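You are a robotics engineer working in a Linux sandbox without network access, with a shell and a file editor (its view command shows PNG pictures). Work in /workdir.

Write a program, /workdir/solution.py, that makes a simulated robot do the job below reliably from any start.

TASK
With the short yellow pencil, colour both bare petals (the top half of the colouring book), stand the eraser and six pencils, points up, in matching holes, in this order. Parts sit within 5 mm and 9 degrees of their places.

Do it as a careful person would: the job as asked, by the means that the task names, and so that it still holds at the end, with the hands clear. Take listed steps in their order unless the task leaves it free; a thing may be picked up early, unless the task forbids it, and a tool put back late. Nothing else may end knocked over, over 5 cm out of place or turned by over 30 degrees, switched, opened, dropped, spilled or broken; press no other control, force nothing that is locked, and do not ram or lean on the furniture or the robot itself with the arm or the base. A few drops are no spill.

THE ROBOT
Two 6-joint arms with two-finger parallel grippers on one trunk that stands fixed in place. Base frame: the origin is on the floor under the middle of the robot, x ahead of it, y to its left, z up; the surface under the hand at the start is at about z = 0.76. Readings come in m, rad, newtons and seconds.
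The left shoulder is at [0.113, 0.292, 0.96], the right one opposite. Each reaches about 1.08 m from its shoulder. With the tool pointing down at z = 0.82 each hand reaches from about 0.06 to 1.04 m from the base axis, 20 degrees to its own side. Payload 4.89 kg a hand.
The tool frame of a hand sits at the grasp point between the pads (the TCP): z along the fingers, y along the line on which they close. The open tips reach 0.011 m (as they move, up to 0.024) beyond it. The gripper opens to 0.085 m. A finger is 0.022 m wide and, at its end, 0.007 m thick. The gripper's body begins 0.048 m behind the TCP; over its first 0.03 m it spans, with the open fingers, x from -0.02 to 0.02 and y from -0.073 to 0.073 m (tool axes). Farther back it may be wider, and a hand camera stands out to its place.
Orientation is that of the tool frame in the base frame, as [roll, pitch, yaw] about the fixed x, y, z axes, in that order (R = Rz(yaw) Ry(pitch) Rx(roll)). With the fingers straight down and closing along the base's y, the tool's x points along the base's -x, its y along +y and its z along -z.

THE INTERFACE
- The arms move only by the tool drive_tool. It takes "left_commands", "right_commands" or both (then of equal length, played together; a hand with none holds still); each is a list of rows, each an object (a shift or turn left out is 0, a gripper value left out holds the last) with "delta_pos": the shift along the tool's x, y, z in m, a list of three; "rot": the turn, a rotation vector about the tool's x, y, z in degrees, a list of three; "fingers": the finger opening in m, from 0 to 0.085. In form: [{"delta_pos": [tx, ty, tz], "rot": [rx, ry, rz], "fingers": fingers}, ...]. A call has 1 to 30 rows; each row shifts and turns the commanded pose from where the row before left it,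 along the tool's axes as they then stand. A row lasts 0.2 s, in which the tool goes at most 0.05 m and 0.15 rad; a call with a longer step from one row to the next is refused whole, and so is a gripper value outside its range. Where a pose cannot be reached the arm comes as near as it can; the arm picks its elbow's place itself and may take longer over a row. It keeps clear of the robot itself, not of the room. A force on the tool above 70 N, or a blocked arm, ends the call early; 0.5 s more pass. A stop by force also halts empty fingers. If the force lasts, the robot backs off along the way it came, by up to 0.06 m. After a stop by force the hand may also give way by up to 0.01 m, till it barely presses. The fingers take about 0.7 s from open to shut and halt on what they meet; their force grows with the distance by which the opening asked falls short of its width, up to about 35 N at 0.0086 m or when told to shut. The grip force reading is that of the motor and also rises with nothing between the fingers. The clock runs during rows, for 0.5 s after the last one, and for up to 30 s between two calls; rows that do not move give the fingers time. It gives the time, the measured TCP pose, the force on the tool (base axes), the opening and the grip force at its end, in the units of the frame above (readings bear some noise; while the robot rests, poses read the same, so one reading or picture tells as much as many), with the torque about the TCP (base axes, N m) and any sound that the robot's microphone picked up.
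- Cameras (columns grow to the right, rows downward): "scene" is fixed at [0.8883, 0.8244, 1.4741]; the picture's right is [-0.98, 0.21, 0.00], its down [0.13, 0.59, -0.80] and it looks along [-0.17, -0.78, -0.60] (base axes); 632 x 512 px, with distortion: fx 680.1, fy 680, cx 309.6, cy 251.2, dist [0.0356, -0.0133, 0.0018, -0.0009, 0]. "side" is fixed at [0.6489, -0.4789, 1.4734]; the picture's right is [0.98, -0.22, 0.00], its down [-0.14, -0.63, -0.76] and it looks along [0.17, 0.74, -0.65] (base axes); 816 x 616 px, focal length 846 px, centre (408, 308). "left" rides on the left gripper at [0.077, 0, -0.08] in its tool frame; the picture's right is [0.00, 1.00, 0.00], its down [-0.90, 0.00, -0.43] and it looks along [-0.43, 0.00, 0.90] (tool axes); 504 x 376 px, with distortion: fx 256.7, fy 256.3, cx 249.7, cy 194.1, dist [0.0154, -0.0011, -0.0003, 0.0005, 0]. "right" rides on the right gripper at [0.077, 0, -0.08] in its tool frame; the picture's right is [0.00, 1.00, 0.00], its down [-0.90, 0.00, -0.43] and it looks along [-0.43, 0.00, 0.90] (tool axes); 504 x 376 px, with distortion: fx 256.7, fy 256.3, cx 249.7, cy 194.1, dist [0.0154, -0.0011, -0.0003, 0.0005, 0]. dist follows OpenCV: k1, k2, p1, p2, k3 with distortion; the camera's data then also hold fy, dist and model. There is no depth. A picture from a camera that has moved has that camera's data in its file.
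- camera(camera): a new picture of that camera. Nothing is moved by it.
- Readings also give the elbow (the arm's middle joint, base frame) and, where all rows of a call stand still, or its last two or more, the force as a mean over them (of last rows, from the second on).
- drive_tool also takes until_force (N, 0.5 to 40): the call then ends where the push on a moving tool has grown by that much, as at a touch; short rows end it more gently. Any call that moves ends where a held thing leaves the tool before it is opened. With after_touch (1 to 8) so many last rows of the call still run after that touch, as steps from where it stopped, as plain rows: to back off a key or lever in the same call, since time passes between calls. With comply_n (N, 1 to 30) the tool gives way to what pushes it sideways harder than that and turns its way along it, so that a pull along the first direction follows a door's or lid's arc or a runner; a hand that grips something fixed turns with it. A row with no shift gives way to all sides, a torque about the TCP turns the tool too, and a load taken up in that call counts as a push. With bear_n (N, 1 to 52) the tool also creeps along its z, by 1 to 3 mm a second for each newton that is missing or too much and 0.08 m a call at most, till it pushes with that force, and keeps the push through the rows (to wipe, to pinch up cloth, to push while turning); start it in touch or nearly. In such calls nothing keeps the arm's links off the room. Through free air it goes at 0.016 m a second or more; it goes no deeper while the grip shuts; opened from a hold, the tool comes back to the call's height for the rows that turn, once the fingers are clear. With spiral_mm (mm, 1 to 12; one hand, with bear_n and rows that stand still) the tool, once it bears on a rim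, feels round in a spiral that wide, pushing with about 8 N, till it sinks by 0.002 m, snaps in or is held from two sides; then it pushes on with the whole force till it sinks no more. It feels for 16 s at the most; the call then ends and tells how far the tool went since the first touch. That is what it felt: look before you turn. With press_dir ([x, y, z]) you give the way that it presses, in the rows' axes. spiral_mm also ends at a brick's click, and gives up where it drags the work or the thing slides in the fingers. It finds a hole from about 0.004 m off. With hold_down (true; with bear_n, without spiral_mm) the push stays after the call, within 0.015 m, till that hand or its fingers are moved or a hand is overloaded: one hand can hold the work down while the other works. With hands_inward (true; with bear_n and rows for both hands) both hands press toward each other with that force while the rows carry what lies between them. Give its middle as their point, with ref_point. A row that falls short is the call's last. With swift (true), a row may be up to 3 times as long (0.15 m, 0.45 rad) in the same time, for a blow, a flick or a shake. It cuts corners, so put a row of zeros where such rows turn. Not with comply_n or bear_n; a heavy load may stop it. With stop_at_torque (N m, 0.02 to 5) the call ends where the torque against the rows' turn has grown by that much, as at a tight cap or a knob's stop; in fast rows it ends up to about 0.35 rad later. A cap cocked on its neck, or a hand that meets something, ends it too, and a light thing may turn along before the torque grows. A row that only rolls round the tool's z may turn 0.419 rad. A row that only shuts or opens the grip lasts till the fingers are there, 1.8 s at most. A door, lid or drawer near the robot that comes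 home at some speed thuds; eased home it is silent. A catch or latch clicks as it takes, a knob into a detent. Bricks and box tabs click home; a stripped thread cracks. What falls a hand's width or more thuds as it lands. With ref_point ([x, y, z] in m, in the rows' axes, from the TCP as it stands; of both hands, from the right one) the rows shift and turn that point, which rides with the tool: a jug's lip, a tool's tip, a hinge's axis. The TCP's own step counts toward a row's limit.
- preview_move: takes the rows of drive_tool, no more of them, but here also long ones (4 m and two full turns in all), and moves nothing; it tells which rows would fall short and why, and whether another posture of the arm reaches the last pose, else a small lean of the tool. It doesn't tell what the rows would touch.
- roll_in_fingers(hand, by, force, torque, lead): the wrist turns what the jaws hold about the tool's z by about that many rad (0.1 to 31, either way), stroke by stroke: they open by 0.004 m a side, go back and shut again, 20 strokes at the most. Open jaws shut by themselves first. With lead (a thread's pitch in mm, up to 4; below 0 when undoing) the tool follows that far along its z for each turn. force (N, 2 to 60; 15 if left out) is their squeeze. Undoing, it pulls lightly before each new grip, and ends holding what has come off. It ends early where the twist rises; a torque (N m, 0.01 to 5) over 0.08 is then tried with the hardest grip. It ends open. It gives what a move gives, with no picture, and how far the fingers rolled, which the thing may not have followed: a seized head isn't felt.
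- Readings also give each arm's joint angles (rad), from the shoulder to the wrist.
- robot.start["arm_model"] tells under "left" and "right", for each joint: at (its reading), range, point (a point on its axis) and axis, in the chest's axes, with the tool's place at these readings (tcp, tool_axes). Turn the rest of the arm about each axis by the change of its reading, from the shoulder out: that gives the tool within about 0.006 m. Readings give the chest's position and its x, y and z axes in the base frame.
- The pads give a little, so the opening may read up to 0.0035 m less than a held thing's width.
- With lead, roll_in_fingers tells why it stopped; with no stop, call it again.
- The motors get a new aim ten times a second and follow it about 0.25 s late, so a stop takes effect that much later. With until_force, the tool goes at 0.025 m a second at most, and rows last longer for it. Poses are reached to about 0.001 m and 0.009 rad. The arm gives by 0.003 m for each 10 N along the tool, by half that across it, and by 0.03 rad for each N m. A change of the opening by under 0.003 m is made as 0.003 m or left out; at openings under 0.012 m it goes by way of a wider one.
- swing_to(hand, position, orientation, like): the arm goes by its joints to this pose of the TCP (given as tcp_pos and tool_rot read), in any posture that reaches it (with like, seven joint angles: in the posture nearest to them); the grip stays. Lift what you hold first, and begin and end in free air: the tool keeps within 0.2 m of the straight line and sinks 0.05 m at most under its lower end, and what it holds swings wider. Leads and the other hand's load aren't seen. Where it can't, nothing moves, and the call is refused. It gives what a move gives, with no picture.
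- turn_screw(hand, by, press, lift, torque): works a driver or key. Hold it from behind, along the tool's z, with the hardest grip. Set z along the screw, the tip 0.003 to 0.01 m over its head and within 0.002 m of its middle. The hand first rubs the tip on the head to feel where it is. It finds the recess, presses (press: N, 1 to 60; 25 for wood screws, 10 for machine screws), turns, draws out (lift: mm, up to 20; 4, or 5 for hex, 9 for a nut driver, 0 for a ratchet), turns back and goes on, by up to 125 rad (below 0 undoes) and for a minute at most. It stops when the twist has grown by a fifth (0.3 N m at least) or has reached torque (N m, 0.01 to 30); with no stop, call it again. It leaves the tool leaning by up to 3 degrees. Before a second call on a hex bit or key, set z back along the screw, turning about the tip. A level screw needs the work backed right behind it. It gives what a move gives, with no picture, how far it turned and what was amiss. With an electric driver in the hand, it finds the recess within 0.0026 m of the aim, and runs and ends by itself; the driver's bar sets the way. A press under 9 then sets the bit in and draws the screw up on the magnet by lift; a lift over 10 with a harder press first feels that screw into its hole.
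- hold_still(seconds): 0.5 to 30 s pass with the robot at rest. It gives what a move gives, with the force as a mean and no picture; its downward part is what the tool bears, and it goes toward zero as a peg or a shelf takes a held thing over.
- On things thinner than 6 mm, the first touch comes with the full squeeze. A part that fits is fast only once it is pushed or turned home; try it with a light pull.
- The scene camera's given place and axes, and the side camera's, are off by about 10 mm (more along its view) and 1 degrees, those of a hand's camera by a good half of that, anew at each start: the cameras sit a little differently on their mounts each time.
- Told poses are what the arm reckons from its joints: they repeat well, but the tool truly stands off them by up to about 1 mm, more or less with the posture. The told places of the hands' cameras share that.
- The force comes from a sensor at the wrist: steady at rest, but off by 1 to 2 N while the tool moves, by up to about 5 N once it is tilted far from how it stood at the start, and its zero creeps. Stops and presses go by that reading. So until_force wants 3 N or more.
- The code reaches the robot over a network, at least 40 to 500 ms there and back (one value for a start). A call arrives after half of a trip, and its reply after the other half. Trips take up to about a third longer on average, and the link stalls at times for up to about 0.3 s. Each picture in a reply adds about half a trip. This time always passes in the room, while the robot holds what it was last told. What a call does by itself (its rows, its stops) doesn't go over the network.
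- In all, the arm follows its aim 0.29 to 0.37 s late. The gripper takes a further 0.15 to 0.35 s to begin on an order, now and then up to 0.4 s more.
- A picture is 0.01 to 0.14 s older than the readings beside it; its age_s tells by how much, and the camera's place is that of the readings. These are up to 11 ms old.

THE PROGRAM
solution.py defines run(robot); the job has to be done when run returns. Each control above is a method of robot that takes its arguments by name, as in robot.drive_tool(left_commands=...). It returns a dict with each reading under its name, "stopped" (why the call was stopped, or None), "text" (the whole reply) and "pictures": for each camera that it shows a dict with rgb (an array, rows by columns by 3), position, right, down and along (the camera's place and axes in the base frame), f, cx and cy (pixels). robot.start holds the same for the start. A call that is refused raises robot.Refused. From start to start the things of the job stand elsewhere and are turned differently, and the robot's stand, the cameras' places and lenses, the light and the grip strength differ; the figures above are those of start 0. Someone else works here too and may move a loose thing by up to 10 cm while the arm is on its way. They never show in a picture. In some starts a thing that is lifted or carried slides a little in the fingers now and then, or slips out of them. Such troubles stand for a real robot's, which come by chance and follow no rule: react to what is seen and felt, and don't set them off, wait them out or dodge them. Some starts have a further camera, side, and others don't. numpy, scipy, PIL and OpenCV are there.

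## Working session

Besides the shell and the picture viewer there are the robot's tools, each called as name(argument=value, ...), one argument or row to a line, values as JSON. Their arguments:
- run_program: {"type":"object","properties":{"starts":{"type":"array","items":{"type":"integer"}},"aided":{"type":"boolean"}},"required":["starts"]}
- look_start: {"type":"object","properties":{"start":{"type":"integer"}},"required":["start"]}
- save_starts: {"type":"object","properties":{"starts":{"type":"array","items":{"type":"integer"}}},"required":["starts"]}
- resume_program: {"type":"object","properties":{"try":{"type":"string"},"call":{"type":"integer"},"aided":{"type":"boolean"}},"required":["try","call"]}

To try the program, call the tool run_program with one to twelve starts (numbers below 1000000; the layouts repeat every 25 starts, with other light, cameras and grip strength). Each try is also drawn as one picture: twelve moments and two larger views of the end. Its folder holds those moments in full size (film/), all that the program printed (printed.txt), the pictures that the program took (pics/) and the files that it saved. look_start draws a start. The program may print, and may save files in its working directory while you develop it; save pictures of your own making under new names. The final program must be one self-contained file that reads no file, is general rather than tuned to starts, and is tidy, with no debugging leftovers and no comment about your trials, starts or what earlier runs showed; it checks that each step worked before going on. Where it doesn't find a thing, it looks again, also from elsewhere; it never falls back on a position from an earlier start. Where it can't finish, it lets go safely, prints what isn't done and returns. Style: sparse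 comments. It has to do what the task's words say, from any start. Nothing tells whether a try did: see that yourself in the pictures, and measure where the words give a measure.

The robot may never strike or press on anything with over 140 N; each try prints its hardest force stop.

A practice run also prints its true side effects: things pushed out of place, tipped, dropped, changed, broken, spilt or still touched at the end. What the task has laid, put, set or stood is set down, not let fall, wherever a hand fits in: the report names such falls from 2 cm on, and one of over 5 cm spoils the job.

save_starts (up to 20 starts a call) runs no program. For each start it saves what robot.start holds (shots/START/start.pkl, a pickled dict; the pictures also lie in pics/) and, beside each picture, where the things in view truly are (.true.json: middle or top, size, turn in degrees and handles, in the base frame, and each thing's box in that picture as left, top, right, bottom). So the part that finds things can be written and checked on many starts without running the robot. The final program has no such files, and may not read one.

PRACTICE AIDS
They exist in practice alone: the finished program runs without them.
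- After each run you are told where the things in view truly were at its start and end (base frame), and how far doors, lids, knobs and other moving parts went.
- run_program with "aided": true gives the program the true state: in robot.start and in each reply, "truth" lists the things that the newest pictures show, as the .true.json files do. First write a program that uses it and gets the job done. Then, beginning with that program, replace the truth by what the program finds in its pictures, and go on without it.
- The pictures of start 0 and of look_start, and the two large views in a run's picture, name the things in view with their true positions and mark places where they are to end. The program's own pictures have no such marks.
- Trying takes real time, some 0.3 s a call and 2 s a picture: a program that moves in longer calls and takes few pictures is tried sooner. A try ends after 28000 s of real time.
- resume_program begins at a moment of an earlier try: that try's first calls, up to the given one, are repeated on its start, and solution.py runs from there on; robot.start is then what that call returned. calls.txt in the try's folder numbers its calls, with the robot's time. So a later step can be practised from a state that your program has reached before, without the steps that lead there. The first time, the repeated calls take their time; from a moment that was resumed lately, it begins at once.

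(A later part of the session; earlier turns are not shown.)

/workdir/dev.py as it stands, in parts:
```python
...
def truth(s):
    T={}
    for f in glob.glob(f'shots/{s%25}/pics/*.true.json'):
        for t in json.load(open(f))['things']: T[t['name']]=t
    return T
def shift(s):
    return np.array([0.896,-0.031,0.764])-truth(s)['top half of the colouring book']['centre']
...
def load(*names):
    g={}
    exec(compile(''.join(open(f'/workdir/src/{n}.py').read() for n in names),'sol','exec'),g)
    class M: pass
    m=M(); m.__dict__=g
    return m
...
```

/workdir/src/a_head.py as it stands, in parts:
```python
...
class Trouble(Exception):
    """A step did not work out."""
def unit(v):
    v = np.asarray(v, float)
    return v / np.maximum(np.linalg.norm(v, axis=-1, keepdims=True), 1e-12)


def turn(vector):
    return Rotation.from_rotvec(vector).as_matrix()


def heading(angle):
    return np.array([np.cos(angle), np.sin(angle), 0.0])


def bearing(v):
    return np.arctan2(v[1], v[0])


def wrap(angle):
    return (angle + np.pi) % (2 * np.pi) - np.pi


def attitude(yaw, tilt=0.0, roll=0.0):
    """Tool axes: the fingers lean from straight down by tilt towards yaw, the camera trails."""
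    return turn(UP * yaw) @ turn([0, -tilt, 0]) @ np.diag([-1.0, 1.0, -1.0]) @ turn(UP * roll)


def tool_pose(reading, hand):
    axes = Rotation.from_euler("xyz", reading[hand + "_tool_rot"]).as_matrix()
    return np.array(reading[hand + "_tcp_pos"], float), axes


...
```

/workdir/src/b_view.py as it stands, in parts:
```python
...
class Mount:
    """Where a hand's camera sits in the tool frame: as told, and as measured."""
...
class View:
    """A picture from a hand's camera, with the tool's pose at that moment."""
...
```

View /workdir/start0/pics/000_scene.png

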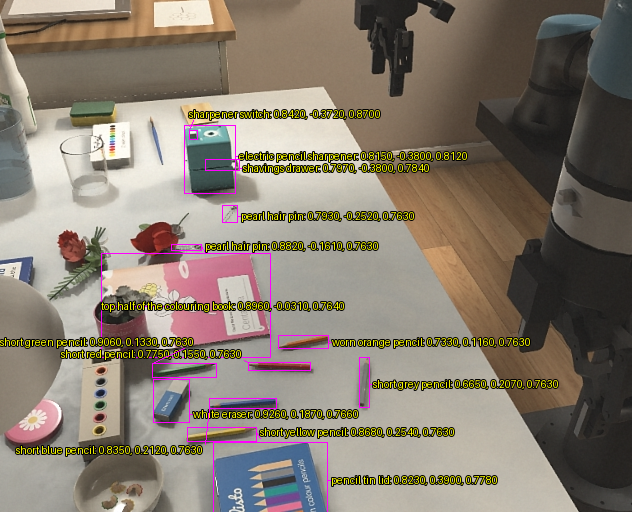

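View /workdir/start0/pics/000_side.png

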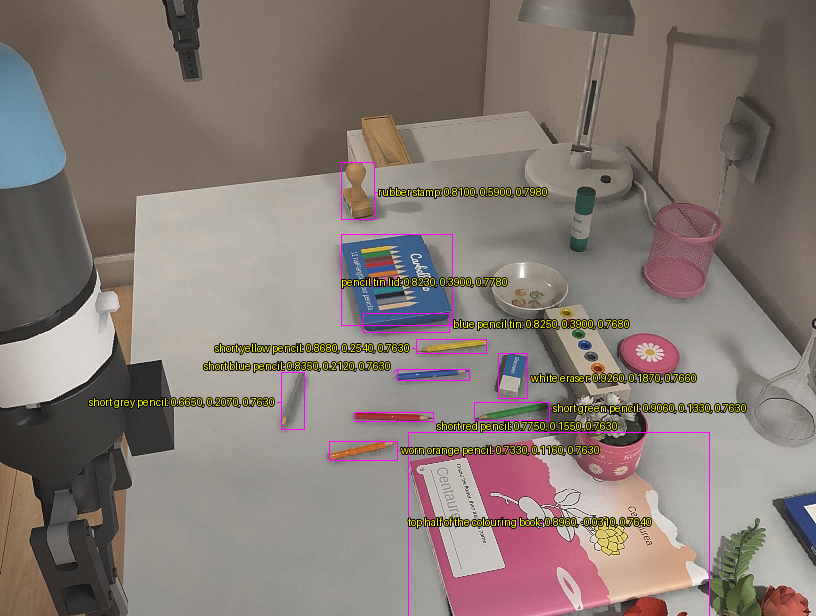

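```bash
cd /workdir; python -c "
import pickle,pprint
s=pickle.load(open('shots/0/start.pkl','rb'))
print(s.keys())
pprint.pprint(s['arm_model'],width=200,compact=True)
print(s['text'])
"; cat runs/009_start0/printed.txt | cut -c1-260 | head -60; ls runs/009_start0 runs/008_start0; cat runs/009_start0/calls.txt | head -20
```

```text
dict_keys(['stopped', 'text', 'time', 'left_tcp_pos', 'left_tool_rot', 'left_contact_force', 'left_moment', 'left_width', 'left_grasp_force', 'left_joint angles', 'left_elbow', 'right_tcp_pos', 'right_tool_rot', 'right_contact_force', 'right_moment', 'right_width', 'right_grasp_force', 'right_joint angles', 'right_elbow', 'chest position', 'chest axes', 'pictures', 'arm_model'])
{'left': {'at': [-0.39078, 0.12357, 0.0, 1.64672, 1.77029, 1.57097, -0.39078],
          'axis': [[0.0, 0.0, -1.0], [-0.3809, 0.9246, 0.0], [0.0, 0.0, 0.0], [-0.3809, 0.9246, 0.0], [0.3809, -0.9246, 0.0], [0.9246, 0.3809, 0.0], [0.0001, -0.0003, 1.0]],
          'point': [[0.06, 0.42, 0.0], [0.1126, 0.2924, 0.0], [0.1126, 0.2924, 0.0], [0.1111, 0.4335, 0.4218], [0.4664, 0.5798, 0.3441], [0.5147, 0.4624, 0.3441], [0.6072, 0.5005, 0.2441]],
          'range': [[-2.96706, 2.96706], [-1.65806, 1.95477], [0.0, 0.0], [0.03491, 2.86234], [-1.15192, 4.76475], [-2.96706, 2.96706], [-3.05433, 3.05433]],
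          'slides': [False, False, False, False, False, False, False],
          'tcp': [0.6072, 0.5006, 0.1021],
          'tool_axes': [[-1.0, -0.0001, 0.0001], [-0.0001, 1.0, 0.0003], [-0.0001, 0.0003, -1.0]]},
 'right': {'at': [0.26023, 0.11833, 0.0, 1.69227, 1.81165, 1.56992, 0.26023],
           'axis': [[0.0, 0.0, 1.0], [-0.2573, 0.9663, 0.0], [0.0, 0.0, 0.0], [-0.2573, 0.9663, 0.0], [0.2573, -0.9663, 0.0], [-0.9663, -0.2573, -0.001], [0.0008, 0.0011, -1.0]],
           'point': [[0.06, -0.42, 0.0], [0.0245, -0.2866, 0.0], [0.0245, -0.2866, 0.0], [0.1067, -0.4003, 0.422], [0.4747, -0.3024, 0.3289], [0.442, -0.1796, 0.3289], [0.5387, -0.1538, 0.229]],
           'range': [[-2.96706, 2.96706], [-1.65806, 1.95477], [0.0, 0.0], [0.03491, 2.86234], [-1.15192, 4.76475], [-2.96706, 2.96706], [-3.05433, 3.05433]],
           'slides': [False, False, False, False, False, False, False],
           'tcp': [0.5388, -0.1537, 0.0869],
           'tool_axes': [[-1.0, 0.0, -0.0008], [0.0, 1.0, 0.0011], [0.0008, 0.0011, -1.0]]}}
time: 0.0
left_tcp_pos: [0.6072, 0.5003, 1.0621]
left_tool_rot: [3.142, 0.0, 3.142]
left_contact_force: [0.0, 0.0, 0.0]
left_moment: [0.0, 0.0, 0.0]
left_width: 0.0851
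left_grasp_force: 0.0
left_joint angles: [-0.391, 0.124, 0.0, 1.646, 1.77, 1.571, -0.391]
left_elbow: [0.1111, 0.4331, 1.3821]
right_tcp_pos: [0.5389, -0.1539, 1.0467]
right_tool_rot: [3.14, 0.0, -3.141]
right_contact_force: [0.0, 0.0, 0.0]
right_moment: [0.0, 0.0, 0.0]
right_width: 0.0851
right_grasp_force: 0.0
right_joint angles: [0.26, 0.119, 0.0, 1.693, 1.812, 1.571, 0.26]
right_elbow: [0.107, -0.4, 1.3819]
chest position: [-0.0001, 0.0001, 0.96]
chest axes: [[1.0, -0.0002, 0.0], [0.0002, 1.0, 0.0], [0.0, 0.0, 1.0]]
[{'name': 'white eraser', 'centre': [0.926, 0.187, 0.766], 'size': [0.062, 0.023, 0.012], 'yaw': -119.0, 'tilt': 0, 'foot_top_z': [0.76, 0.772]}]
t3.7 left [0.926  0.1872 0.8443] err [ 0.   0.2 -0.8] [ 5.1 -1.  -0.1] F [0.7, 0.0, -0.4] M [-0.01, 0.09, 0.0] w 0.04 0.1 None
t5.5 left [0.9257 0.1874 0.7848] err [-0.3  0.4 -0.3] [ 3.6 -3.8 -0.1] F [0.3, 0.1, 0.0] M [-0.02, 0.04, 0.0] w 0.04 0.0 None
t7.2 left [0.9257 0.1873 0.7851]  F [0.4, -0.3, 0.8] M [0.04, 0.03, 0.0] w 0.0208 35.3 None
t8.5 left [0.926  0.1873 0.8245] err [ 0.   0.3 -0.6] [ 3.6 -3.8 -0.1] F [-0.2, 0.0, -1.1] M [0.0, -0.03, -0.01] w 0.0208 34.7 None
[{'name': 'white eraser', 'centre': [0.926, 0.187, 0.805], 'size': [0.062, 0.023, 0.012], 'yaw': -119.0, 'tilt': 0, 'foot_top_z': [0.799, 0.811]}]
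t13.7 left [0.6999 0.3476 0.8249] err [ 79.9 -52.4  -0.2] [  -8.4   -0.2 -768.4] F [0.7, 0.0, -0.5] M [0.0, 0.09, -0.01] w 0.0208 35.0 None
t15.2 left [0.7    0.3476 0.7851] err [ 80.  -52.4   0. ] [  -7.7   -4.4 -769.4] F [-0.6, -0.2, 1.8] M [-0.02, 0.13, 0.02] w 0.0208 35.2 None
t16.9 left [0.7    0.3476 0.7851]  F [0.5, 0.3, 0.5] M [-0.04, 0.08, 0.0] w 0.04 0.0 None
t18.1 left [0.6997 0.3478 0.8249] err [ 79.7 -52.2  -0.2] [  -8.1   -3.4 -769.4] F [0.3, -0.1, -0.3] M [0.01, 0.05, -0.01] w 0.04 0.0 None
[{'name': 'white eraser', 'centre': [0.7, 0.347, 0.766], 'size': [0.062, 0.023, 0.012], 'yaw': 1.0, 'tilt': 0, 'foot_top_z': [0.76, 0.772]}]
t19.5 left [0.6998 0.3477 0.8249] err [-27.7   0.2  -0.7] [1200.1   32.5 2898.2] F [0.4, -0.2, -0.5] M [0.03, 0.06, -0.01] w 0.04 0.0 None
t21.3 left [0.6719 0.3475 0.7966] err [-55.6   0.   11. ] [1198.6   32.5 2898.7] F [0.6, -0.1, 0.2] M [0.03, 0.09, -0.01] w 0.04 0.1 None
t23.3 left [0.6719 0.3475 0.7967]  F [0.7, -0.2, 0.0] M [0.04, 0.11, -0.01] w 0.0 28.2 None
t24.9 left [0.7069 0.3485 0.8322] err [-20.6   1.   -3.4] [1200.1   32.5 2898.2] F [0.3, 0.2, -0.3] M [-0.03, 0.04, -0.02] w 0.0 28.0 None
[{'name': 'white eraser', 'centre': [0.7, 0.347, 0.766], 'size': [0.062, 0.023, 0.012], 'yaw': 1.0, 'tilt': 0, 'foot_top_z': [0.76, 0.772]}]
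t26.6 left [0.708  0.3491 0.8316] err [102.  -36.9 -36.9] [-901.7 -365.6 2233. ] F [0.2, 0.3, -0.2] M [-0.04, 0.04, -0.01] w 0.0 28.4 None
[{'name': 'white eraser', 'centre': [0.7, 0.347, 0.766], 'size': [0.062, 0.023, 0.012], 'yaw': 1.0, 'tilt': 0, 'foot_top_z': [0.76, 0.772]}]
t28.2 left [0.7404 0.3497 0.7984] err [134.4 -36.3 -24.1] [-897.2 -363.7 2234.5] F [0.1, -0.2, 0.1] M [0.03, 0.0, 0.0] w 0.0 27.8 None
t30.1 left [0.7499 0.3501 0.7879] err [143.9 -35.9 -20.6] [-900.5 -362.5 2234.5] F [0.1, 0.0, 0.3] M [0.0, 0.02, -0.01] w 0.0 28.2 None
[{'name': 'white eraser', 'centre': [0.7, 0.347, 0.766], 'size': [0.062, 0.023, 0.012], 'yaw': 1.0, 'tilt': 0, 'foot_top_z': [0.76, 0.772]}]
t32.7 left [0.75   0.3501 0.7881]  F [-0.1, -0.2, 0.4] M [0.03, -0.01, -0.01] w 0.04 0.1 None
t33.9 left [0.7584 0.3509 0.8368] err [180.7  -6.8  -1.7] [-901.7 -365.6 2233. ] F [0.3, 0.1, -0.4] M [-0.01, 0.04, -0.01] w 0.04 0.0 None
[{'name': 'white eraser', 'centre': [0.7, 0.347, 0.766], 'size': [0.062, 0.023, 0.012], 'yaw': 1.0, 'tilt': 0, 'foot_top_z': [0.76, 0.772]}]
t37.7 left [0.7302 0.3502 0.8662] err [152.5  -7.5 -12.3] [-894.2 -367.6 2234.7] F [0.4, 0.2, -0.9] M [0.01, 0.0, 0.03] w 0.04 0.1 None
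[{'name': 'white eraser', 'centre': [0.7, 0.347, 0.766], 'size': [0.062, 0.023, 0.012], 'yaw': 1.0, 'tilt': 0, 'foot_top_z': [0.76, 0.772]}]
t39.5 left [0.6867 0.4082 0.7955] err [ 11.2  36.7 -61.9] [-896.9 -365.7 2232.3] F [0.4, 0.5, -0.9] M [-0.02, 0.0, 0.02] w 0.0301 0.1 None
t41.2 left [0.7037 0.4285 0.7857] err [ 10.1  75.1 -41. ] [-889.3 -359.4 2244.5] F [-12.7, -11.7, 29.6] M [-0.41, 0.77, 0.21] w 0.0304 0.1 None
t43.2 left [0.7084 0.4321 0.7815]  F [-1.3, -3.2, 19.2] M [0.02, -0.27, -0.09] w 0.0 24.5 None
t44.4 left [0.6658 0.4336 0.8163] err [-27.8  80.2 -70.4] [-903.6 -368.6 2234.8] F [0.2, 0.6, -1.2] M [0.03, -0.04, 0.01] w 0.0 24.7 None
[{'name': 'white eraser', 'centre': [0.7, 0.347, 0.766], 'size': [0.062, 0.023, 0.012], 'yaw': 1.0, 'tilt': 0, 'foot_top_z': [0.76, 0.772]}]
t47.0 left [0.6773 0.6182 0.8472] err [-122.7  418.2  -52.8] [-898.2 -368.5 2233.9] F [0.6, -0.3, -0.8] M [0.06, 0.06, 0.05] w 0.0 24.3 None
[{'name': 'white eraser', 'centre': [0.7, 0.347, 0.766], 'size': [0.062, 0.023, 0.012], 'yaw': 1.0, 'tilt': 0, 'foot_top_z': [0.76, 0.772]}]
t50.3 left [0.6206 0.8132 0.7729] err [-382.4  690.7 -111.8] [-896.2 -372.2 2232.3] F [0.2, -0.7, -0.8] M [0.09, 0.02, 0.04] w 0.0 24.5 None
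off [0, 0]
t52.3 left [0.6318 0.8149 0.7606] err [-371.2  692.4 -107.1] [-898.7 -371.9 2232.1] F [0.4, -0.3, -0.4] M [0.02, 0.05, 0.03] w 0.0 25.0 None
[{'name': 'white eraser', 'centre': [0.7, 0.347, 0.766], 'size': [0.062, 0.023, 0.012], 'yaw': 1.0, 'tilt': 0, 'foot_top_z': [0.76, 0.772]}]
t54.3 left [0.6392 0.8143 0.753 ] err [-363.8  691.8 -103.7] [-898.7 -371.9 2232.1] F [-0.2, 0.0, -0.3] M [-0.01, -0.01, -0.02] w 0.0 25.1 None
depth 0.11172462220366575
t55.4 left [0.6316 0.8148 0.7601] err [-371.4  692.3 -107.6] [-898.7 -370.8 2230.3] F [0.3, 0.1, -0.7] M [0.02, 0.05, 0.02] w 0.0 25.6 None
off [0.001, 0]
t56.4 left [0.6315 0.8147 0.7604] err [-372.5  692.2 -107.3] [-898.7 -371.9 2232.1] F [0.5, 0.0, -0.6] M [0.03, 0.06, 0.03] w 0.0 25.1 None
[{'name': 'white eraser', 'centre': [0.7, 0.347, 0.766], 'size': [0.062, 0.023, 0.012], 'yaw': 1.0, 'tilt': 0, 'foot_top_z': [0.76, 0.772]}]
t58.5 left [0.6391 0.8155 0.7518] err [-364.9  693.  -104.9] [-898.7 -371.9 2232.1] F [0.1, -0.2, -0.4] M [0.01, 0.02, 0.02] w 0.0 24.8 None
depth 0.11292462220366573
t59.5 left [0.6312 0.8151 0.7599] err [-372.8  692.6 -107.8] [-898.7 -370.8 2230.3] F [0.8, -0.2, -0.9] M [0.05, 0.09, 0.05] w 0.0 25.2 None
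off [-0.001, 0]
t60.6 left [0.6321 0.8141 0.7608] err [-369.9  691.6 -106.9] [-898.7 -371.9 2232.1] F [0.3, 0.1, -0.8] M [0.02, 0.04, 0.01] w 0.0 24.3 None
[{'name': 'white eraser', 'centre': [0.7, 0.347, 0.766], 'size': [0.062, 0.023, 0.012], 'yaw': 1.0, 'tilt': 0, 'foot_top_z': [0.76, 0.772]}]
t62.7 left [0.6396 0.8135 0.7537] err [-362.4  691.  -103. ] [-898.7 -371.9 2232.1] F [0.0, 0.0, -0.6] M [0.01, 0.0, 0.0] w 0.0 24.2 None
depth 0.11102462220366571
t63.8 left [0.6323 0.8142 0.7606] err [-369.7  691.7 -107.1] [-898.7 -370.8 2230.3] F [0.5, -0.2, -1.3] M [0.09, 0.05, 0.03] w 0.0 24.8 None
off [0, 0.0015]
t64.8 left [0.6312 0.8135 0.76  ] err [-371.8  689.5 -107.7] [-898.7 -371.9 2232.1] F [0.7, 0.6, -0.9] M [-0.03, 0.09, 0.02] w 0.0 25.3 None
[{'name': 'white eraser', 'centre': [0.7, 0.347, 0.766], 'size': [0.062, 0.023, 0.012], 'yaw': 1.0, 'tilt': 0, 'foot_top_z': [0.76, 0.772]}]
t67.0 left [0.6388 0.8135 0.7521] err [-364.2  689.5 -104.6] [-898.7 -371.9 2232.1] F [0.2, 0.0, 0.0] M [-0.04, 0.05, 0.01] w 0.0 24.8 None
depth 0.11262462220366576
t68.1 left [0.6307 0.8129 0.7602] err [-372.3  688.9 -107.5] [-898.7 -370.8 2230.3] F [0.4, 0.4, -0.9] M [-0.01, 0.05, 0.02] w 0.0 24.8 None
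off [0, -0.0015]
t69.1 left [0.6323 0.8156 0.7611] err [-370.7  694.6 -106.6] [-898.3 -369.6 2233.3] F [0.2, -0.2, -0.6] M [0.04, 0.02, 0.01] w 0.0 24.9 None
runs/008_start0:
calls.txt
film
film.png
log.pkl
pics
printed.txt
solution.py

runs/009_start0:
calls.txt
film
film.png
log.pkl
pics
printed.txt
solution.py
1 0.2 s camera
2 3.7 s drive_tool
3 4.0 s camera
4 5.5 s drive_tool
5 7.2 s drive_tool
6 8.5 s drive_tool
7 8.8 s camera
8 9.1 s camera
9 13.7 s drive_tool
10 15.2 s drive_tool
11 16.9 s drive_tool
12 18.1 s drive_tool
13 18.4 s camera
14 19.5 s drive_tool
15 19.8 s camera
16 21.3 s drive_tool
17 21.5 s camera
18 23.3 s drive_tool
19 23.6 s camera
20 24.9 s drive_tool
```

```bash
cd /workdir; python -c "
from dev import *
for s in range(25):
    T=truth(s); sh=shift(s)
    print(s,'shift',-sh[:2], ' | '.join('%s %.3f %.3f %.3f %4d'%(n.split()[1][:3],*(np.array(t['centre'])+sh),t['yaw']) for n,t in sorted(T.items(),key=lambda k:k[0].split()[1]) if (n.endswith('pencil') or 'eraser' in n)))
print(truth(0).keys())
for s in range(25): print(set(truth(s).keys())-set(truth(0).keys()),end='')
"; cat t2.py | head -60
```

```text
0 shift [-0. -0.] blu 0.835 0.212 0.763   -6 | era 0.926 0.187 0.766 -119 | gre 0.906 0.133 0.763 -179 | gre 0.665 0.207 0.763 -112 | ora 0.733 0.116 0.763    4 | red 0.775 0.155 0.763  -15 | yel 0.868 0.254 0.763  178
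1 shift [-0.1 -0.2] blu 0.884 0.240 0.763  -89 | era 0.709 0.330 0.766  142 | gre 0.944 0.171 0.763 -120 | gre 0.704 0.197 0.763  100 | ora 0.880 0.117 0.765  -58 | red 0.818 0.232 0.763  -16 | yel 0.712 0.066 0.763  122
2 shift [-0. -0.] blu 0.819 0.209 0.763   11 | era 0.705 0.156 0.766  -61 | gre 0.901 0.154 0.763 -163 | gre 0.710 0.004 0.763   86 | ora 0.843 0.105 0.763   17 | red 0.694 0.285 0.763   93 | yel 0.880 0.009 0.768   85
3 shift [-0.1  -0.15] blu 0.703 0.053 0.763  151 | era 0.897 0.260 0.766 -120 | gre 0.833 0.157 0.763 -148 | gre 0.794 0.264 0.763    0 | ora 0.648 0.177 0.763  -80 | red 0.806 0.229 0.763  180 | yel 0.943 0.161 0.763  -93
4 shift [-0. -0.] blu 0.810 0.196 0.763    5 | era 0.921 0.166 0.766  -49 | gre 0.684 0.083 0.763   94 | gre 0.810 0.226 0.763   -2 | ora 0.766 0.109 0.763    0 | red 0.704 0.264 0.763   55 | yel 0.872 0.096 0.767 -162
5 shift [-0.05 -0.05] blu 0.837 0.236 0.763 -173 | era 0.720 0.155 0.766  -95 | gre 0.919 0.153 0.763  150 | gre 0.728 0.250 0.763  152 | ora 0.799 0.121 0.763    6 | red 0.800 0.171 0.763   -7 | yel 0.725 -0.001 0.763  -75
6 shift [-0.1 -0.2] blu 0.800 0.263 0.763  143 | era 0.935 0.168 0.766  -75 | gre 0.687 0.055 0.763 -115 | gre 0.692 0.144 0.763  150 | ora 0.853 0.183 0.763 -177 | red 0.901 0.249 0.763  179 | yel 0.782 0.141 0.763  137
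7 shift [-0.15 -0.  ] blu 0.723 0.233 0.763  -68 | era 0.956 0.197 0.766   99 | gre 0.820 0.170 0.763   -8 | gre 0.821 0.226 0.763    8 | ora 0.727 0.127 0.763  120 | red 0.894 0.160 0.763  -82 | yel 0.888 0.028 0.768  -40
8 shift [-0.05 -0.2 ] blu 0.692 0.221 0.763   79 | era 0.873 0.150 0.766 -152 | gre 0.740 0.044 0.765   25 | gre 0.739 0.147 0.763  -14 | ora 0.915 0.220 0.763  159 | red 0.735 -0.033 0.763  -55 | yel 0.799 0.022 0.768   50
9 shift [-0.   -0.05] blu 0.743 0.058 0.765   33 | era 0.876 0.167 0.766 -149 | gre 0.729 0.306 0.763  101 | gre 0.871 0.252 0.763   -6 | ora 0.823 0.113 0.763    0 | red 0.720 0.188 0.763  -63 | yel 0.793 0.009 0.768    4
10 shift [-0.05 -0.15] blu 0.735 0.219 0.763 -117 | era 0.725 0.020 0.766  102 | gre 0.918 0.155 0.763   -7 | gre 0.838 0.260 0.763    4 | ora 0.930 0.117 0.763 -170 | red 0.828 0.192 0.763    5 | yel 0.913 0.233 0.763   -5
11 shift [-0.136 -0.047] blu 0.782 0.207 0.763    0 | era 0.686 0.254 0.766   79 | gre 0.902 0.125 0.763   17 | gre 0.794 0.262 0.763  -17 | ora 0.801 0.167 0.763   24 | red 0.917 0.197 0.763   53 | yel 0.696 0.141 0.763  170
12 shift [-0.1  -0.05] blu 0.777 0.221 0.763   -1 | era 0.917 0.176 0.766   78 | gre 0.696 0.122 0.763  -99 | gre 0.774 0.263 0.763   25 | ora 0.773 0.137 0.763   10 | red 0.788 0.190 0.763   -2 | yel 0.806 0.124 0.763 -145
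13 shift [-0.15 -0.2 ] blu 0.729 0.021 0.763  -79 | era 0.709 0.119 0.766  -29 | gre 0.728 0.231 0.763   64 | gre 0.894 0.187 0.763  -98 | ora 0.858 0.268 0.763  -23 | red 0.781 0.172 0.763   98 | yel 0.866 0.025 0.768   24
14 shift [-0.05 -0.05] blu 0.722 0.178 0.763  -87 | era 0.920 0.155 0.766   42 | gre 0.826 0.235 0.763  -25 | gre 0.686 0.280 0.763  145 | ora 0.694 0.026 0.763   98 | red 0.826 0.132 0.763    6 | yel 0.892 -0.005 0.768 -116
15 shift [-0.  -0.1] blu 0.798 0.221 0.763    9 | era 0.904 0.245 0.766  105 | gre 0.678 0.091 0.763   34 | gre 0.826 0.264 0.763    9 | ora 0.904 0.153 0.763   62 | red 0.678 0.217 0.763  -16 | yel 0.786 0.105 0.767 -106
16 shift [-0.1  -0.05] blu 0.817 0.277 0.763 -179 | era 0.847 0.188 0.766   13 | gre 0.900 0.125 0.763   31 | gre 0.674 0.195 0.763  -14 | ora 0.734 0.074 0.763   98 | red 0.711 -0.080 0.763  171 | yel 0.814 0.073 0.768 -104
17 shift [-0.05 -0.1 ] blu 0.830 0.225 0.763   -2 | era 0.787 0.169 0.766  138 | gre 0.899 0.131 0.763   30 | gre 0.688 0.248 0.763 -101 | ora 0.664 0.031 0.763 -132 | red 0.856 0.255 0.763  178 | yel 0.765 0.022 0.767  153
18 shift [-0.1  -0.05] blu 0.844 0.224 0.763   -2 | era 0.932 0.218 0.766  104 | gre 0.747 0.162 0.763  -80 | gre 0.794 0.275 0.763    2 | ora 0.838 0.151 0.763   37 | red 0.718 -0.036 0.763  126 | yel 0.723 0.070 0.763  167
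19 shift [-0.085  0.001] blu 0.718 0.279 0.763  -75 | era 0.915 0.177 0.766  -90 | gre 0.751 0.056 0.765   50 | gre 0.820 0.251 0.763  -37 | ora 0.780 0.136 0.763   32 | red 0.823 0.191 0.763   -6 | yel 0.832 0.149 0.763 -148
20 shift [-0.1  -0.15] blu 0.690 0.196 0.763  -58 | era 0.914 0.198 0.766  -64 | gre 0.824 0.145 0.763   10 | gre 0.828 0.265 0.763  167 | ora 0.922 0.115 0.763  161 | red 0.779 0.214 0.763    2 | yel 0.765 -0.016 0.763   75
21 shift [-0.05 -0.05] blu 0.832 0.228 0.763    2 | era 0.909 0.192 0.766  -90 | gre 0.836 0.151 0.763   -6 | gre 0.829 0.266 0.763  -18 | ora 0.704 0.113 0.763  164 | red 0.741 0.199 0.763  -56 | yel 0.785 0.086 0.768  120
22 shift [-0.15 -0.  ] blu 0.932 0.219 0.763  -30 | era 0.904 0.148 0.766   75 | gre 0.790 0.159 0.763    4 | gre 0.690 0.153 0.763   59 | ora 0.823 0.247 0.763 -152 | red 0.813 0.200 0.763    2 | yel 0.865 0.078 0.768 -157
23 shift [-0.05 -0.1 ] blu 0.919 0.330 0.763   94 | era 0.934 0.185 0.766  -18 | gre 0.832 0.151 0.763  -14 | gre 0.686 0.120 0.763  -92 | ora 0.908 0.110 0.763 -172 | red 0.796 0.202 0.763    5 | yel 0.862 0.243 0.763 -178
24 shift [-0.1 -0.1] blu 0.912 0.321 0.763   89 | era 0.936 0.157 0.766  -90 | gre 0.707 0.135 0.763   78 | gre 0.737 0.277 0.763    2 | ora 0.846 0.224 0.763   76 | red 0.769 0.232 0.763  -28 | yel 0.821 0.130 0.763   14
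dict_keys(['short yellow pencil', 'top half of the colouring book', 'white eraser', 'short red pencil', 'short green pencil', 'short blue pencil', 'short grey pencil', 'worn orange pencil', 'rubber stamp', 'pencil tin lid', 'blue pencil tin', 'pearl hair pin', 'sharpener switch', 'electric pencil sharpener', 'shavings drawer'])
set(){'white fabric blossom', 'red fabric rose'}set(){'pencil shaving', 'colouring book', 'white dish'}set(){'white fabric blossom', 'colouring book', 'red fabric rose'}{'white rose arrangement', 'pink daisy tin', 'white fabric blossom', 'colouring book', 'red fabric rose'}{'pencil shaving', 'colouring book', 'red fabric rose'}{'white fabric blossom', 'colouring book', 'red fabric rose'}set(){'colouring book'}{'white fabric blossom', 'red fabric rose'}{'white fabric blossom', 'colouring book', 'red fabric rose'}{'pencil shaving', 'white dish'}{'white fabric blossom'}{'colouring book'}{'colouring book', 'red fabric rose'}{'white fabric blossom', 'colouring book', 'red fabric rose'}{'pencil shaving', 'colouring book'}{'white fabric blossom', 'red fabric rose'}{'white fabric blossom', 'red fabric rose'}{'white fabric blossom'}{'white fabric blossom', 'colouring book', 'red fabric rose'}{'white fabric blossom', 'colouring book', 'red fabric rose'}{'colouring book', 'red fabric rose'}from dev import *
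L=pickle.load(open('runs/008_start0/log.pkl','rb'))
for q in [q for c,q,r in L]:
    for t in q['truth']:
        if t['name'] in ('pencil stand','white rose arrangement','pink daisy tin'): globals()['T_'+t['name'][:3]]=t
print([v for k,v in globals().items() if k.startswith('T_')])
ims=[q['pictures'][c]['rgb'] for c,q,r in L if c=='left']
save('a',[ims[i] for i in (0,1,3,4,5,6,7,8,9)],3,1.3)
ims=[q['pictures'][c]['rgb'][250:450,480:680] for c,q,r in L if c=='side']
save('b',ims[:3]+[[q['pictures'][c]['rgb'] for c,q,r in L if c=='left'][i][130:330,150:350] for i in (8,9,22)],3,3)
```

```bash
cd /workdir; cat > src/c_arm.py <<'EOF'


# ---------------------------------------------------------------- arms

UPPER_ARM, FOREARM, WRIST_OFFSET, WRIST_LINK, HAND_LENGTH = 0.425, 0.392, 0.1334, 0.1, 0.242


class Slipped(Trouble):
    """The thing in the fingers is gone."""


def lean_and_spin(axes):
    """Split tool axes into a turn about a level axis and a yaw."""
    sine = np.cross(-UP, axes[:, 2])
    lean = unit(sine) * np.arctan2(np.linalg.norm(sine), -axes[2, 2])
    return lean, bearing(-(turn(-lean) @ axes)[:, 0])


def angle_between(axes, other):
    return float(np.linalg.norm(Rotation.from_matrix(axes.T @ other).as_rotvec()))


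class Arm:
    """One arm with its gripper and camera; keeps track of the pose that it was told."""

    def __init__(self, robot, hand):
        self.robot, self.hand, self.reading = robot, hand, robot.start
        model = robot.start["arm_model"][hand]
        self.side = 1 if hand == "left" else -1
        self.base = np.add(robot.start["chest position"], model["point"][0])
        self.limits = np.delete(model["range"], 2, 0)
        self.mount = Mount(robot.start, hand)
        self.place, self.axes = self.pose()

    def pose(self):
        return tool_pose(self.reading, self.hand)

    def width(self):
        return self.reading[self.hand + "_width"]

    def force(self):
        return np.array(self.reading[self.hand + "_contact_force"], float)

    def joints(self, place, axes):
        """Joint angles for a pose, elbow up; None where the arm is too short."""
        wrist = place - HAND_LENGTH * axes[:, 2] - self.base
        swing = bearing(wrist) + self.side * np.arcsin(min(WRIST_OFFSET / np.hypot(*wrist[:2]), 1))
        ahead, across = heading(swing), heading(swing + np.pi / 2)
        link = unit(np.cross(axes[:, 2], across))
        out, up = (wrist - WRIST_LINK * link) @ ahead, wrist[2] - WRIST_LINK * link[2]
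        cosine = (out ** 2 + up ** 2 - UPPER_ARM ** 2 - FOREARM ** 2) / (2 * UPPER_ARM * FOREARM)
        if abs(cosine) > 1:
            return None
        elbow = np.arccos(cosine)
        shoulder = np.arctan2(out, up) - np.arctan2(FOREARM * np.sin(elbow), UPPER_ARM + FOREARM * cosine)
        pitch = shoulder + elbow - np.arctan2(-link[2], link @ ahead)
        bend = np.arccos(-self.side * axes[:, 2] @ across)
        roll = np.arctan2(-axes[:, 1] @ link, -axes[:, 0] @ link)
        return np.array([-self.side * swing, shoulder, elbow, pitch, bend, self.side * roll])

    def reaches(self, place, axes, slack=1.0):
        """Whether the pose lies well inside the joints' ranges."""
        joints = self.joints(place, axes)
        margin = slack * np.array([0.1, 0.1, 0.25, 0.1, 0.1, 0.08])
        return joints is not None and bool(np.all((joints > self.limits[:, 0] + margin)
                                                  & (joints < self.limits[:, 1] - margin)))

    def way(self, start, goal, step=0.045):
        """Poses along a straight line, turning the way round that the last joint allows."""
        ends = [self.joints(*start), self.joints(*goal)]
        if ends[0] is None or ends[1] is None:
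            raise Trouble("out of reach")
        (lean0, spin0), (lean1, spin1) = lean_and_spin(start[1]), lean_and_spin(goal[1])
        rough = self.side * (ends[1] - ends[0]) @ [-1, 0, 0, 0, 0, 1]
        spin = rough + wrap(spin1 - spin0 - rough)
        count = max(np.linalg.norm(goal[0] - start[0]) / step, (np.linalg.norm(lean1 - lean0) + abs(spin)) / 0.145)
        count = max(int(np.ceil(count - 1e-6)), 1)
        return [(start[0] + t * (goal[0] - start[0]), turn(lean0 + t * (lean1 - lean0)) @ attitude(spin0 + t * spin))
                for t in np.arange(1, count + 1) / count]

    def send(self, rows, **options):
        self.reading = self.robot.drive_tool(**{self.hand + "_commands": rows}, **options)
        return self.reading["stopped"]

    def follow(self, poses, opening=None, **options):
        """Drive through the poses; True if a touch that was asked for ended the move."""
        for first in range(0, len(poses), 30):
            rows, start = [], (self.place, self.axes)
            for place, axes in poses[first:first + 30]:
                rows.append({"delta_pos": (self.axes.T @ (place - self.place)).tolist(),
                             "rot": Rotation.from_matrix(self.axes.T @ axes).as_rotvec(degrees=True).tolist()})
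                self.place, self.axes = place, axes
            if opening is not None:
                rows[0]["fingers"] = float(opening)
            stopped = self.send(rows, **options)
            place, axes = self.pose()
            if not stopped and np.linalg.norm(place - self.place) < 0.005 and angle_between(axes, self.axes) < 0.04:
                continue
            if angle_between(start[1], self.axes) < 1e-3 and angle_between(axes, self.axes) < 0.04:
                line = unit(self.place - start[0])
                self.place = start[0] + line * ((place - start[0]) @ line)
            else:
                self.axes = axes
            if np.linalg.norm(place - self.place) > 0.002:
                self.place = place
            if stopped and "until_force" in options:
                return True
            raise Trouble(stopped or "the arm fell short")
        return False

    def move(self, *goals, opening=None, step=0.045, **options):
        """Go in straight lines through the goals, each a place and axes."""
        poses = [(self.place, self.axes)]
        for place, axes in goals:
            poses += self.way(poses[-1], (np.asarray(place, float), axes), step)
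        return self.follow(poses[1:], opening, **options)

    def shift(self, offset, **options):
        return self.move((self.place + offset, self.axes), **options)

    def grip(self, opening):
        self.send([{"fingers": float(opening)}])
        return self.width()

    def look(self):
        picture = self.robot.camera(camera=self.hand)["pictures"][self.hand]
        return View(picture, self.mount, self.width())
EOF
python -c "
from dev import *
m=load('a_head','b_view','c_arm')
L=pickle.load(open('runs/007_start0/log.pkl','rb'))+pickle.load(open('runs/008_start0/log.pkl','rb'))
class R: start=pickle.load(open('shots/0/start.pkl','rb'))
A={h:m.Arm(R,h) for h in m.HANDS}
for c,q,r in L[::2]:
    if c not in A: continue
    j=A[c].joints(*m.tool_pose(r,c)); t=np.delete(r[c+'_joint angles'],2)
    print(c,t,j-t)
"
```

```text
left [0.244 0.815 1.023 2.089 1.634 0.239] [ 0.0008  0.0005 -0.0031 -0.0012 -0.0001 -0.0005]
left [ 0.075  0.78   1.232  2.407  1.386 -1.279] [ 0.0018  0.0004 -0.0012  0.0011  0.0005  0.0013]
left [ 0.18   0.785  1.286  2.683  1.573 -2.615] [ 0.0016  0.0004 -0.0012 -0.0036 -0.0009  0.0006]
left [0.3   0.824 1.155 2.398 1.696 1.148] [ 0.0004  0.0011 -0.0011 -0.0012  0.0006  0.0015]
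left [0.262 0.77  1.276 2.466 1.682 0.237] [ 0.0012  0.0002 -0.0015 -0.0003  0.0015  0.0013]
left [ 0.031  0.731  1.285  2.346  1.279 -0.702] [ 0.0024  0.0009 -0.0011 -0.0001  0.0016  0.0028]
left [0.108 1.367 0.157 1.784 1.602 0.105] [ 0.0005  0.0025 -0.005  -0.0024  0.0003 -0.0008]
left [ 0.035  1.077  0.785  2.255  1.367 -0.45 ] [ 0.0005  0.001  -0.0002  0.0003 -0.0005  0.0019]
left [ 0.133  1.049  0.991  2.649  1.649 -1.29 ] [ 0.0002  0.0012 -0.0006 -0.0008  0.0014  0.0006]
left [ 0.12   1.091  0.826  2.347  1.621 -2.684] [ 0.0011  0.0008 -0.001  -0.0007  0.0009  0.0003]
left [0.119 1.    0.897 2.327 1.625 0.108] [ 0.0018  0.001  -0.0028 -0.0022  0.0022  0.0024]
right [0.272 1.084 0.682 1.934 1.62  0.269] [ 0.0008  0.0006 -0.0022 -0.0025 -0.0007  0.0015]
right [ 0.187  0.806  1.304  2.63   1.491 -1.887] [ 0.0002  0.0016  0.0004  0.0014 -0.0014  0.0011]
right [ 0.241  0.993  1.194  2.71   1.515 -2.709] [ 0.      0.0006 -0.0008  0.0015  0.0003  0.0025]
right [0.26  0.808 1.265 2.508 1.531 0.792] [-0.0001  0.0011 -0.0011 -0.0004 -0.0013  0.0018]
right [ 0.227  0.789  1.314  2.536  1.518 -0.108] [ 0.0012  0.0011 -0.0002  0.0001  0.0014  0.0006]
right [0.391 0.908 1.063 2.306 1.859 0.691] [-0.0004  0.0009 -0.0017 -0.0008 -0.0006  0.0004]
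left [0.243 0.73  1.347 2.075 1.574 0.311] [ 0.0008  0.0007 -0.0011  0.0004  0.0002  0.0014]
left [-0.15   0.853  1.171  1.246  1.679 -0.108] [ 0.0004  0.0013 -0.0007 -0.0005  0.      0.0007]
left [-0.152  0.902  1.194  1.316  1.679 -0.108] [ 0.001  -0.0007  0.0009  0.001  -0.0004  0.001 ]
left [-0.152  0.843  1.164  1.227  1.679 -0.108] [ 0.0015  0.      0.0001  0.0011  0.0007 -0.    ]
left [ 0.073  1.072  1.021  2.843  1.316 -0.262] [ 0.0017 -0.     -0.0007  0.0008  0.0017  0.0018]
left [ 0.073  1.079  1.023  2.859  1.316 -0.262] [ 0.0016 -0.0001  0.0001  0.0007  0.0008  0.0018]
left [0.047 0.681 1.145 1.827 1.571 0.047] [ 0.0023 -0.0005 -0.0005 -0.0001  0.0005  0.0017]
left [0.127 0.56  1.71  2.274 1.573 1.312] [ 0.0021  0.0019 -0.0003 -0.0004 -0.0007  0.0027]
left [-0.206  0.414  1.96   2.377  1.571  2.937] [ 0.0009  0.0005 -0.0007 -0.0011 -0.      0.0025]
left [-0.152  0.916  1.166  1.299  1.677 -0.108] [ 0.0012  0.0018 -0.0018 -0.0026 -0.0016  0.0005]
left [-0.152  0.857  1.138  1.211  1.677 -0.108] [ 0.0014  0.0017 -0.0023 -0.0002 -0.002   0.0004]
left [-0.166  0.485  1.984  3.156  1.157 -0.456] [ 0.0014  0.0009 -0.0012 -0.0005  0.0003  0.0019]
left [ 0.031  0.969  1.18   2.887  1.286 -0.295] [ 0.0009  0.0004 -0.0018 -0.0012 -0.0017 -0.0005]
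left [ 0.094  0.876  1.075  1.95   1.569 -0.012] [ 0.0006  0.0003 -0.0018 -0.0006  0.0002  0.    ]
left [-0.15   0.864  1.15   1.234  1.679 -0.11 ] [ 0.0004  0.0001 -0.0012 -0.0012 -0.0004  0.0013]
left [-0.15   0.911  1.173  1.304  1.681 -0.108] [ 0.0009  0.0008 -0.0005 -0.0006 -0.0007 -0.0003]
left [-0.15   0.853  1.141  1.215  1.681 -0.108] [ 0.0012  0.0024 -0.0015 -0.0011 -0.0009  0.    ]
left [ 0.023  1.031  1.065  2.836  1.285 -0.3  ] [ 0.0004  0.0019 -0.0028 -0.0008 -0.0016 -0.0003]
left [ 0.023  1.04   1.065  2.847  1.285 -0.3  ] [ 0.0009  0.0013 -0.0014 -0.0004 -0.0001 -0.0002]
left [0.049 0.679 1.143 1.826 1.574 0.047] [ 0.0017  0.0011 -0.0012 -0.0012  0.0005  0.0001]
```

```bash
cd /workdir; cat > src/xlib.py <<'EOF'


import pickle
np.set_printoptions(precision=4,suppress=True,linewidth=150)
rad=np.radians
LOG=[]
def show(a,tag=''):
    p,R=a.pose(); r=a.reading; h=a.hand
    print('t%.0f'%r['time'],tag,p,'e',np.round((p-a.place)*1e3,1),np.round(Rotation.from_matrix(R@a.axes.T).as_rotvec()*1e3),'F',r[h+'_contact_force'],'w',r[h+'_width'],(r['stopped'] or '')[:60])
def extra(a):
    print([l for l in a.reading['text'].split('\n') if not l.startswith(('left','right','chest','time'))])
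def pic(robot,c,tag=''):
    q=robot.camera(camera=c); LOG.append((c,tag,dict(q))); return q
def tr(robot,name,c='scene',tag=''):
    t=[t for t in pic(robot,c,tag)['truth'] if name in t['name']]
    if t: print('   truth',name,t[0]['centre'],'yaw',t[0]['yaw'],'tilt',t[0]['tilt'],t[0]['foot_top_z'])
    return t[0] if t else None
def save_log(): pickle.dump(LOG,open('log.pkl','wb'))
def okyaw(a,p,yaw):
    return yaw if a.reaches(p,attitude(yaw)) else yaw+np.pi
EOF
cat > src/e7.py <<'EOF'
def run(robot):
    L,R=Arm(robot,'left'),Arm(robot,'right')
    try: body(robot,L,R)
    finally: save_log()
def body(robot,L,R):
    n='yellow pencil'
    t=tr(robot,n); c=np.array(t['centre']); c[2]=0.7851; A=attitude(rad(t['yaw']+180))
    R.move(([0.45,-0.5,1.0],attitude(0)))
    L.move((c+UP*0.05,A),opening=0.02); L.move((c,A),step=0.02); L.grip(0); L.shift(UP*0.04)
    S=np.array([0.6,-0.02,0.7851]); A=attitude(0)
    L.move((S+UP*0.04,A)); L.move((S,A),step=0.02); L.grip(0.02); L.shift(UP*0.1); L.move(([0.45,0.5,1.0],A))
    t=tr(robot,n); c=np.array(t['centre']); y=rad(t['yaw']); A=attitude(y+np.pi)
    g=c+heading(y)*0.004; g[2]=0.7851
    tip=A.T@(c+heading(y)*0.044-g)+[0,0,-0.0005]; print('tip',tip)
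    R.move((g+UP*0.1,A),opening=0.02); pic(robot,'right'); R.move((g,A),step=0.02); R.grip(0); R.shift(UP*0.05); pic(robot,'right','held')
    P=np.array([0.9325,-0.0515,0.7647])
    A=attitude(rad(15),rad(42)); V=attitude(rad(15),rad(20))
    def at(p): return (np.asarray(p)-A@tip,A)
    def view(tag):
        R.move(at(P+UP*0.02)); R.move((P+UP*0.055+heading(rad(15))*0.035+heading(rad(105))*0.03,V)); pic(robot,'right',tag); R.move(at(P+UP*0.02))
    R.move(at(P+UP*0.05)); view('before')
    Q=P+[-0.0,-0.03,0]
    R.move(at(Q+UP*0.006)); show(R,'above'); R.send([{}]*3); show(R,'still'); f0=R.force()
    R.move(at(Q-UP*0.005),step=0.002,until_force=3); show(R,'touch'); extra(R); print('tip z',R.pose()[0]+R.pose()[1]@tip); pic(robot,'right','touch')
    z=(R.place+A@tip)[2]
    for k,d in enumerate((0,0.0005,0.001,0.002)):
        q=Q+[-0.006*k,0,0]; q[2]=z-d
        R.move(at(q+UP*0.004)); R.move(at(q)); R.send([{}]*3); show(R,'d %.1f'%(d*1e3)); print(R.force()-f0)
        R.move(at(q+[0,-0.012,0]),step=0.003); show(R,'end'); print(R.force()-f0)
        R.shift(UP*0.004)
    for k,f in enumerate((1,2,4)):
        q=Q+[-0.006*(k+4),0,0]; q[2]=z+0.0005
        R.move(at(q+UP*0.004)); R.move(at(q))
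        d=(A.T@[0,-0.003,0]).tolist()
        R.send([{}]*4+[{'delta_pos':d}]*4,bear_n=f,press_dir=(A.T@-UP).tolist()); show(R,'bear %g'%f); extra(R); print(R.force()-f0)
        R.place=R.pose()[0]; R.shift(UP*0.004); show(R)
    P0=P.copy(); P=Q+[-0.015,-0.005,0]; view('after'); P=P0; view('after'); tr(robot,n,'right'); pic(robot,'side')
EOF
cat > mk.sh <<'EOF'
#!/bin/bash
cd /workdir/src; cat $(for n in "$@"; do echo $n.py; done) > ../solution.py; python -m py_compile ../solution.py
EOF
chmod +x mk.sh; ./mk.sh a_head b_view c_arm xlib e7
```

```text
(no output)
```

run_program(
  starts=[0],
  aided=true,
)

```text
start 0: the program ran to its end; ended at 97 s after 69 calls; force stops 0; side effects: pencil yellow is still touched; picture: runs/010_start0/film.png
truly, at the start (base frame, m): short yellow pencil middle [0.868, 0.254, 0.763], turned 178.0 degrees; top half of the colouring book middle [0.896, -0.031, 0.764], turned to -0.0 degrees (shut 0.0, open 178.0); white eraser middle [0.926, 0.187, 0.766], turned -119.0 degrees; short red pencil middle [0.775, 0.155, 0.763], turned -15.0 degrees; short green pencil middle [0.906, 0.133, 0.763], turned -179.0 degrees; short blue pencil middle [0.835, 0.212, 0.763], turned -6.0 degrees; short grey pencil middle [0.665, 0.207, 0.763], turned -112.0 degrees; worn orange pencil middle [0.733, 0.116, 0.763], turned 4.0 degrees; rubber stamp middle [0.81, 0.59, 0.798], turned -82.0 degrees; pencil tin lid middle [0.823, 0.39, 0.778], turned to -0.0 degrees (shut 0.0, open 112.0); blue pencil tin middle [0.825, 0.39, 0.768], turned -90.0 degrees; pearl hair pin middle [0.793, -0.252, 0.763], turned -20.0 degrees; sharpener switch middle [0.842, -0.372, 0.87], slid to 0.0 (shut 0.0, open 0.016); electric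 pencil sharpener middle [0.815, -0.38, 0.812], turned -90.0 degrees; shavings drawer middle [0.797, -0.38, 0.784], slid to 0.0 (shut 0.0, open 0.042); pearl hair pin middle [0.882, -0.161, 0.763], turned -90.0 degrees
truly, at the end (base frame, m): short yellow pencil middle [0.967, -0.043, 0.81], turned -165.0 degrees; top half of the colouring book middle [0.894, -0.065, 0.764], turned to -0.0 degrees (shut 0.0, open 178.0); white eraser middle [0.926, 0.187, 0.766], turned -119.0 degrees; short red pencil middle [0.775, 0.155, 0.763], turned -15.0 degrees; short green pencil middle [0.906, 0.133, 0.763], turned -179.0 degrees; short blue pencil middle [0.835, 0.212, 0.763], turned -6.0 degrees; short grey pencil middle [0.665, 0.207, 0.763], turned -112.0 degrees; worn orange pencil middle [0.733, 0.116, 0.763], turned 4.0 degrees; colouring book middle [0.892, -0.047, 0.761], turned -88.0 degrees; white rose arrangement middle [0.976, 0.032, 0.807], turned -90.0 degrees; pink daisy tin middle [0.986, 0.033, 0.792], turned -90.0 degrees; red fabric rose middle [0.932, -0.192, 0.783], turned -91.0 degrees; pearl hair pin middle [0.882, -0.161, 0.763], turned -90.0 degrees; fabric rose posy middle [1.06, -0.165, 0.782], turned -85.0 degrees; ink pad lid middle [1.168, -0.11, 0.776], turned to -0.0 degrees (shut 0.0, open 112.0); ink pad middle [1.17, -0.11, 0.767], turned -90.0 degrees
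truly, parts that move: top half of the colouring book turns from 0 (shut) to 178 (open) degrees: -0 at the start, -0 to -0 on the way, -0 at the end; pencil tin lid turns from 0 (shut) to 112 (open) degrees: -0 at the start, -0 to -0 on the way, -0 at the end; sharpener switch slides from 0 (shut) to 16 (open) mm: 0 at the start, 0 to 0 on the way, 0 at the end; shavings drawer slides from 0 (shut) to 42 (open) mm: 0 at the start, 0 to 0 on the way, 0 at the end; ink pad lid turns from 0 (shut) to 112 (open) degrees: -0 at the start, -0 to -0 on the way, -0 at the end
   truth yellow pencil [0.868, 0.254, 0.763] yaw 178.0 tilt 0 [0.76, 0.767]
   truth yellow pencil [0.6, -0.02, 0.763] yaw -180.0 tilt 0 [0.76, 0.767]
tip [ 0.04   -0.      0.0216]
t39 above [ 0.9471 -0.0774  0.8139] e [-0.2  0.1  0.4] [ 1. -4. -2.] F [-0.9, -0.3, 1.5] w 0.008 
t41 still [ 0.9472 -0.0774  0.8138] e [-0.1  0.1  0.3] [ 1. -2. -2.] F [-0.8, -0.4, 1.3] w 0.008 
t42 touch [ 0.9468 -0.078   0.8097] e [-0.5 -0.5  0. ] [ 1. -2. -2.] F [-0.3, -0.7, 2.0] w 0.008 stopped in row 4 (right hand): the force on the tool changed
["stopped in row 4 (right hand): the force on the tool changed by as much as was asked; the commanded pose now lies on the row's line, as far along as the tool got"]
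tip z [ 0.9321 -0.0819  0.7669]
t46 d 0.0 [ 0.9471 -0.0779  0.8098] e [-0.2 -0.4  0.1] [ 1. -2. -2.] F [-1.1, -1.1, 1.8] w 0.008 
[-0.3 -0.7  0.5]
t48 end [ 0.9475 -0.0896  0.8104] e [ 0.2 -0.1  0.7] [ 2. -2. -2.] F [0.1, 1.1, 4.6] w 0.008 
[0.9 1.5 3.3]
t53 d 0.5 [ 0.9413 -0.0778  0.8092] e [ 0.  -0.3  0. ] [ 0. -2. -2.] F [-0.9, -0.7, 1.5] w 0.008 
[-0.1 -0.3  0.2]
t54 end [ 0.9414 -0.0899  0.8096] e [ 0.1 -0.4  0.4] [ 2. -3. -2.] F [-0.1, 0.2, 3.4] w 0.008 
[0.7 0.6 2.1]
t59 d 1.0 [ 0.9356 -0.0781  0.8088] e [ 0.3 -0.6  0.1] [ 1. -2. -1.] F [-0.5, -1.1, 1.5] w 0.008 
[ 0.3 -0.7  0.2]
t61 end [ 0.9352 -0.0897  0.8091] e [-0.1 -0.2  0.4] [ 2. -4. -3.] F [-0.8, -0.3, 3.5] w 0.008 
[0.  0.1 2.2]
t66 d 2.0 [ 0.9292 -0.0782  0.8084] e [-0.1 -0.7  0.7] [ 1. -2. -1.] F [-0.9, -1.0, 4.1] w 0.008 
[-0.1 -0.6  2.8]
t67 end [ 0.9289 -0.0892  0.808 ] e [-0.4  0.3  0.3] [ 3. -1. -2.] F [-1.3, 0.4, 4.1] w 0.0067 
[-0.5  0.8  2.8]
t73 bear 1 [ 0.9236 -0.0898  0.8111] e [  0.3 -12.3   0.9] [ 1. -2. -2.] F [-1.3, -0.9, 1.8] w 0.0067 
[]
[-0.5 -0.5  0.5]
t74  [ 0.9239 -0.0899  0.8156] e [ 0.3 -0.1  0.5] [ 1. -2. -2.] F [-0.9, -1.3, 1.0] w 0.0067 
t79 bear 2 [ 0.9166 -0.0898  0.81  ] e [ -0.7 -12.3  -0.2] [ 1. -4. -3.] F [-0.8, -1.6, 1.6] w 0.0067 
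[]
[ 0.  -1.2  0.3]
t80  [ 0.9166 -0.0897  0.8138] e [ 0.   0.1 -0.2] [ 0. -2. -1.] F [-0.6, -1.1, 1.0] w 0.0067 
t84 bear 4 [ 0.9113 -0.0894  0.8081] e [  0.  -11.9  -2.1] [ 3. -1. -1.] F [-0.8, 0.1, 4.1] w 0.0067 
[]
[0.  0.5 2.8]
t86  [ 0.9113 -0.0896  0.8102] e [ 0.  -0.2 -1.9] [ 0. -2. -2.] F [-0.5, -0.7, 1.5] w 0.0067 
   truth yellow pencil [0.967, -0.043, 0.81] yaw -165.0 tilt 53 [0.779, 0.841]
```

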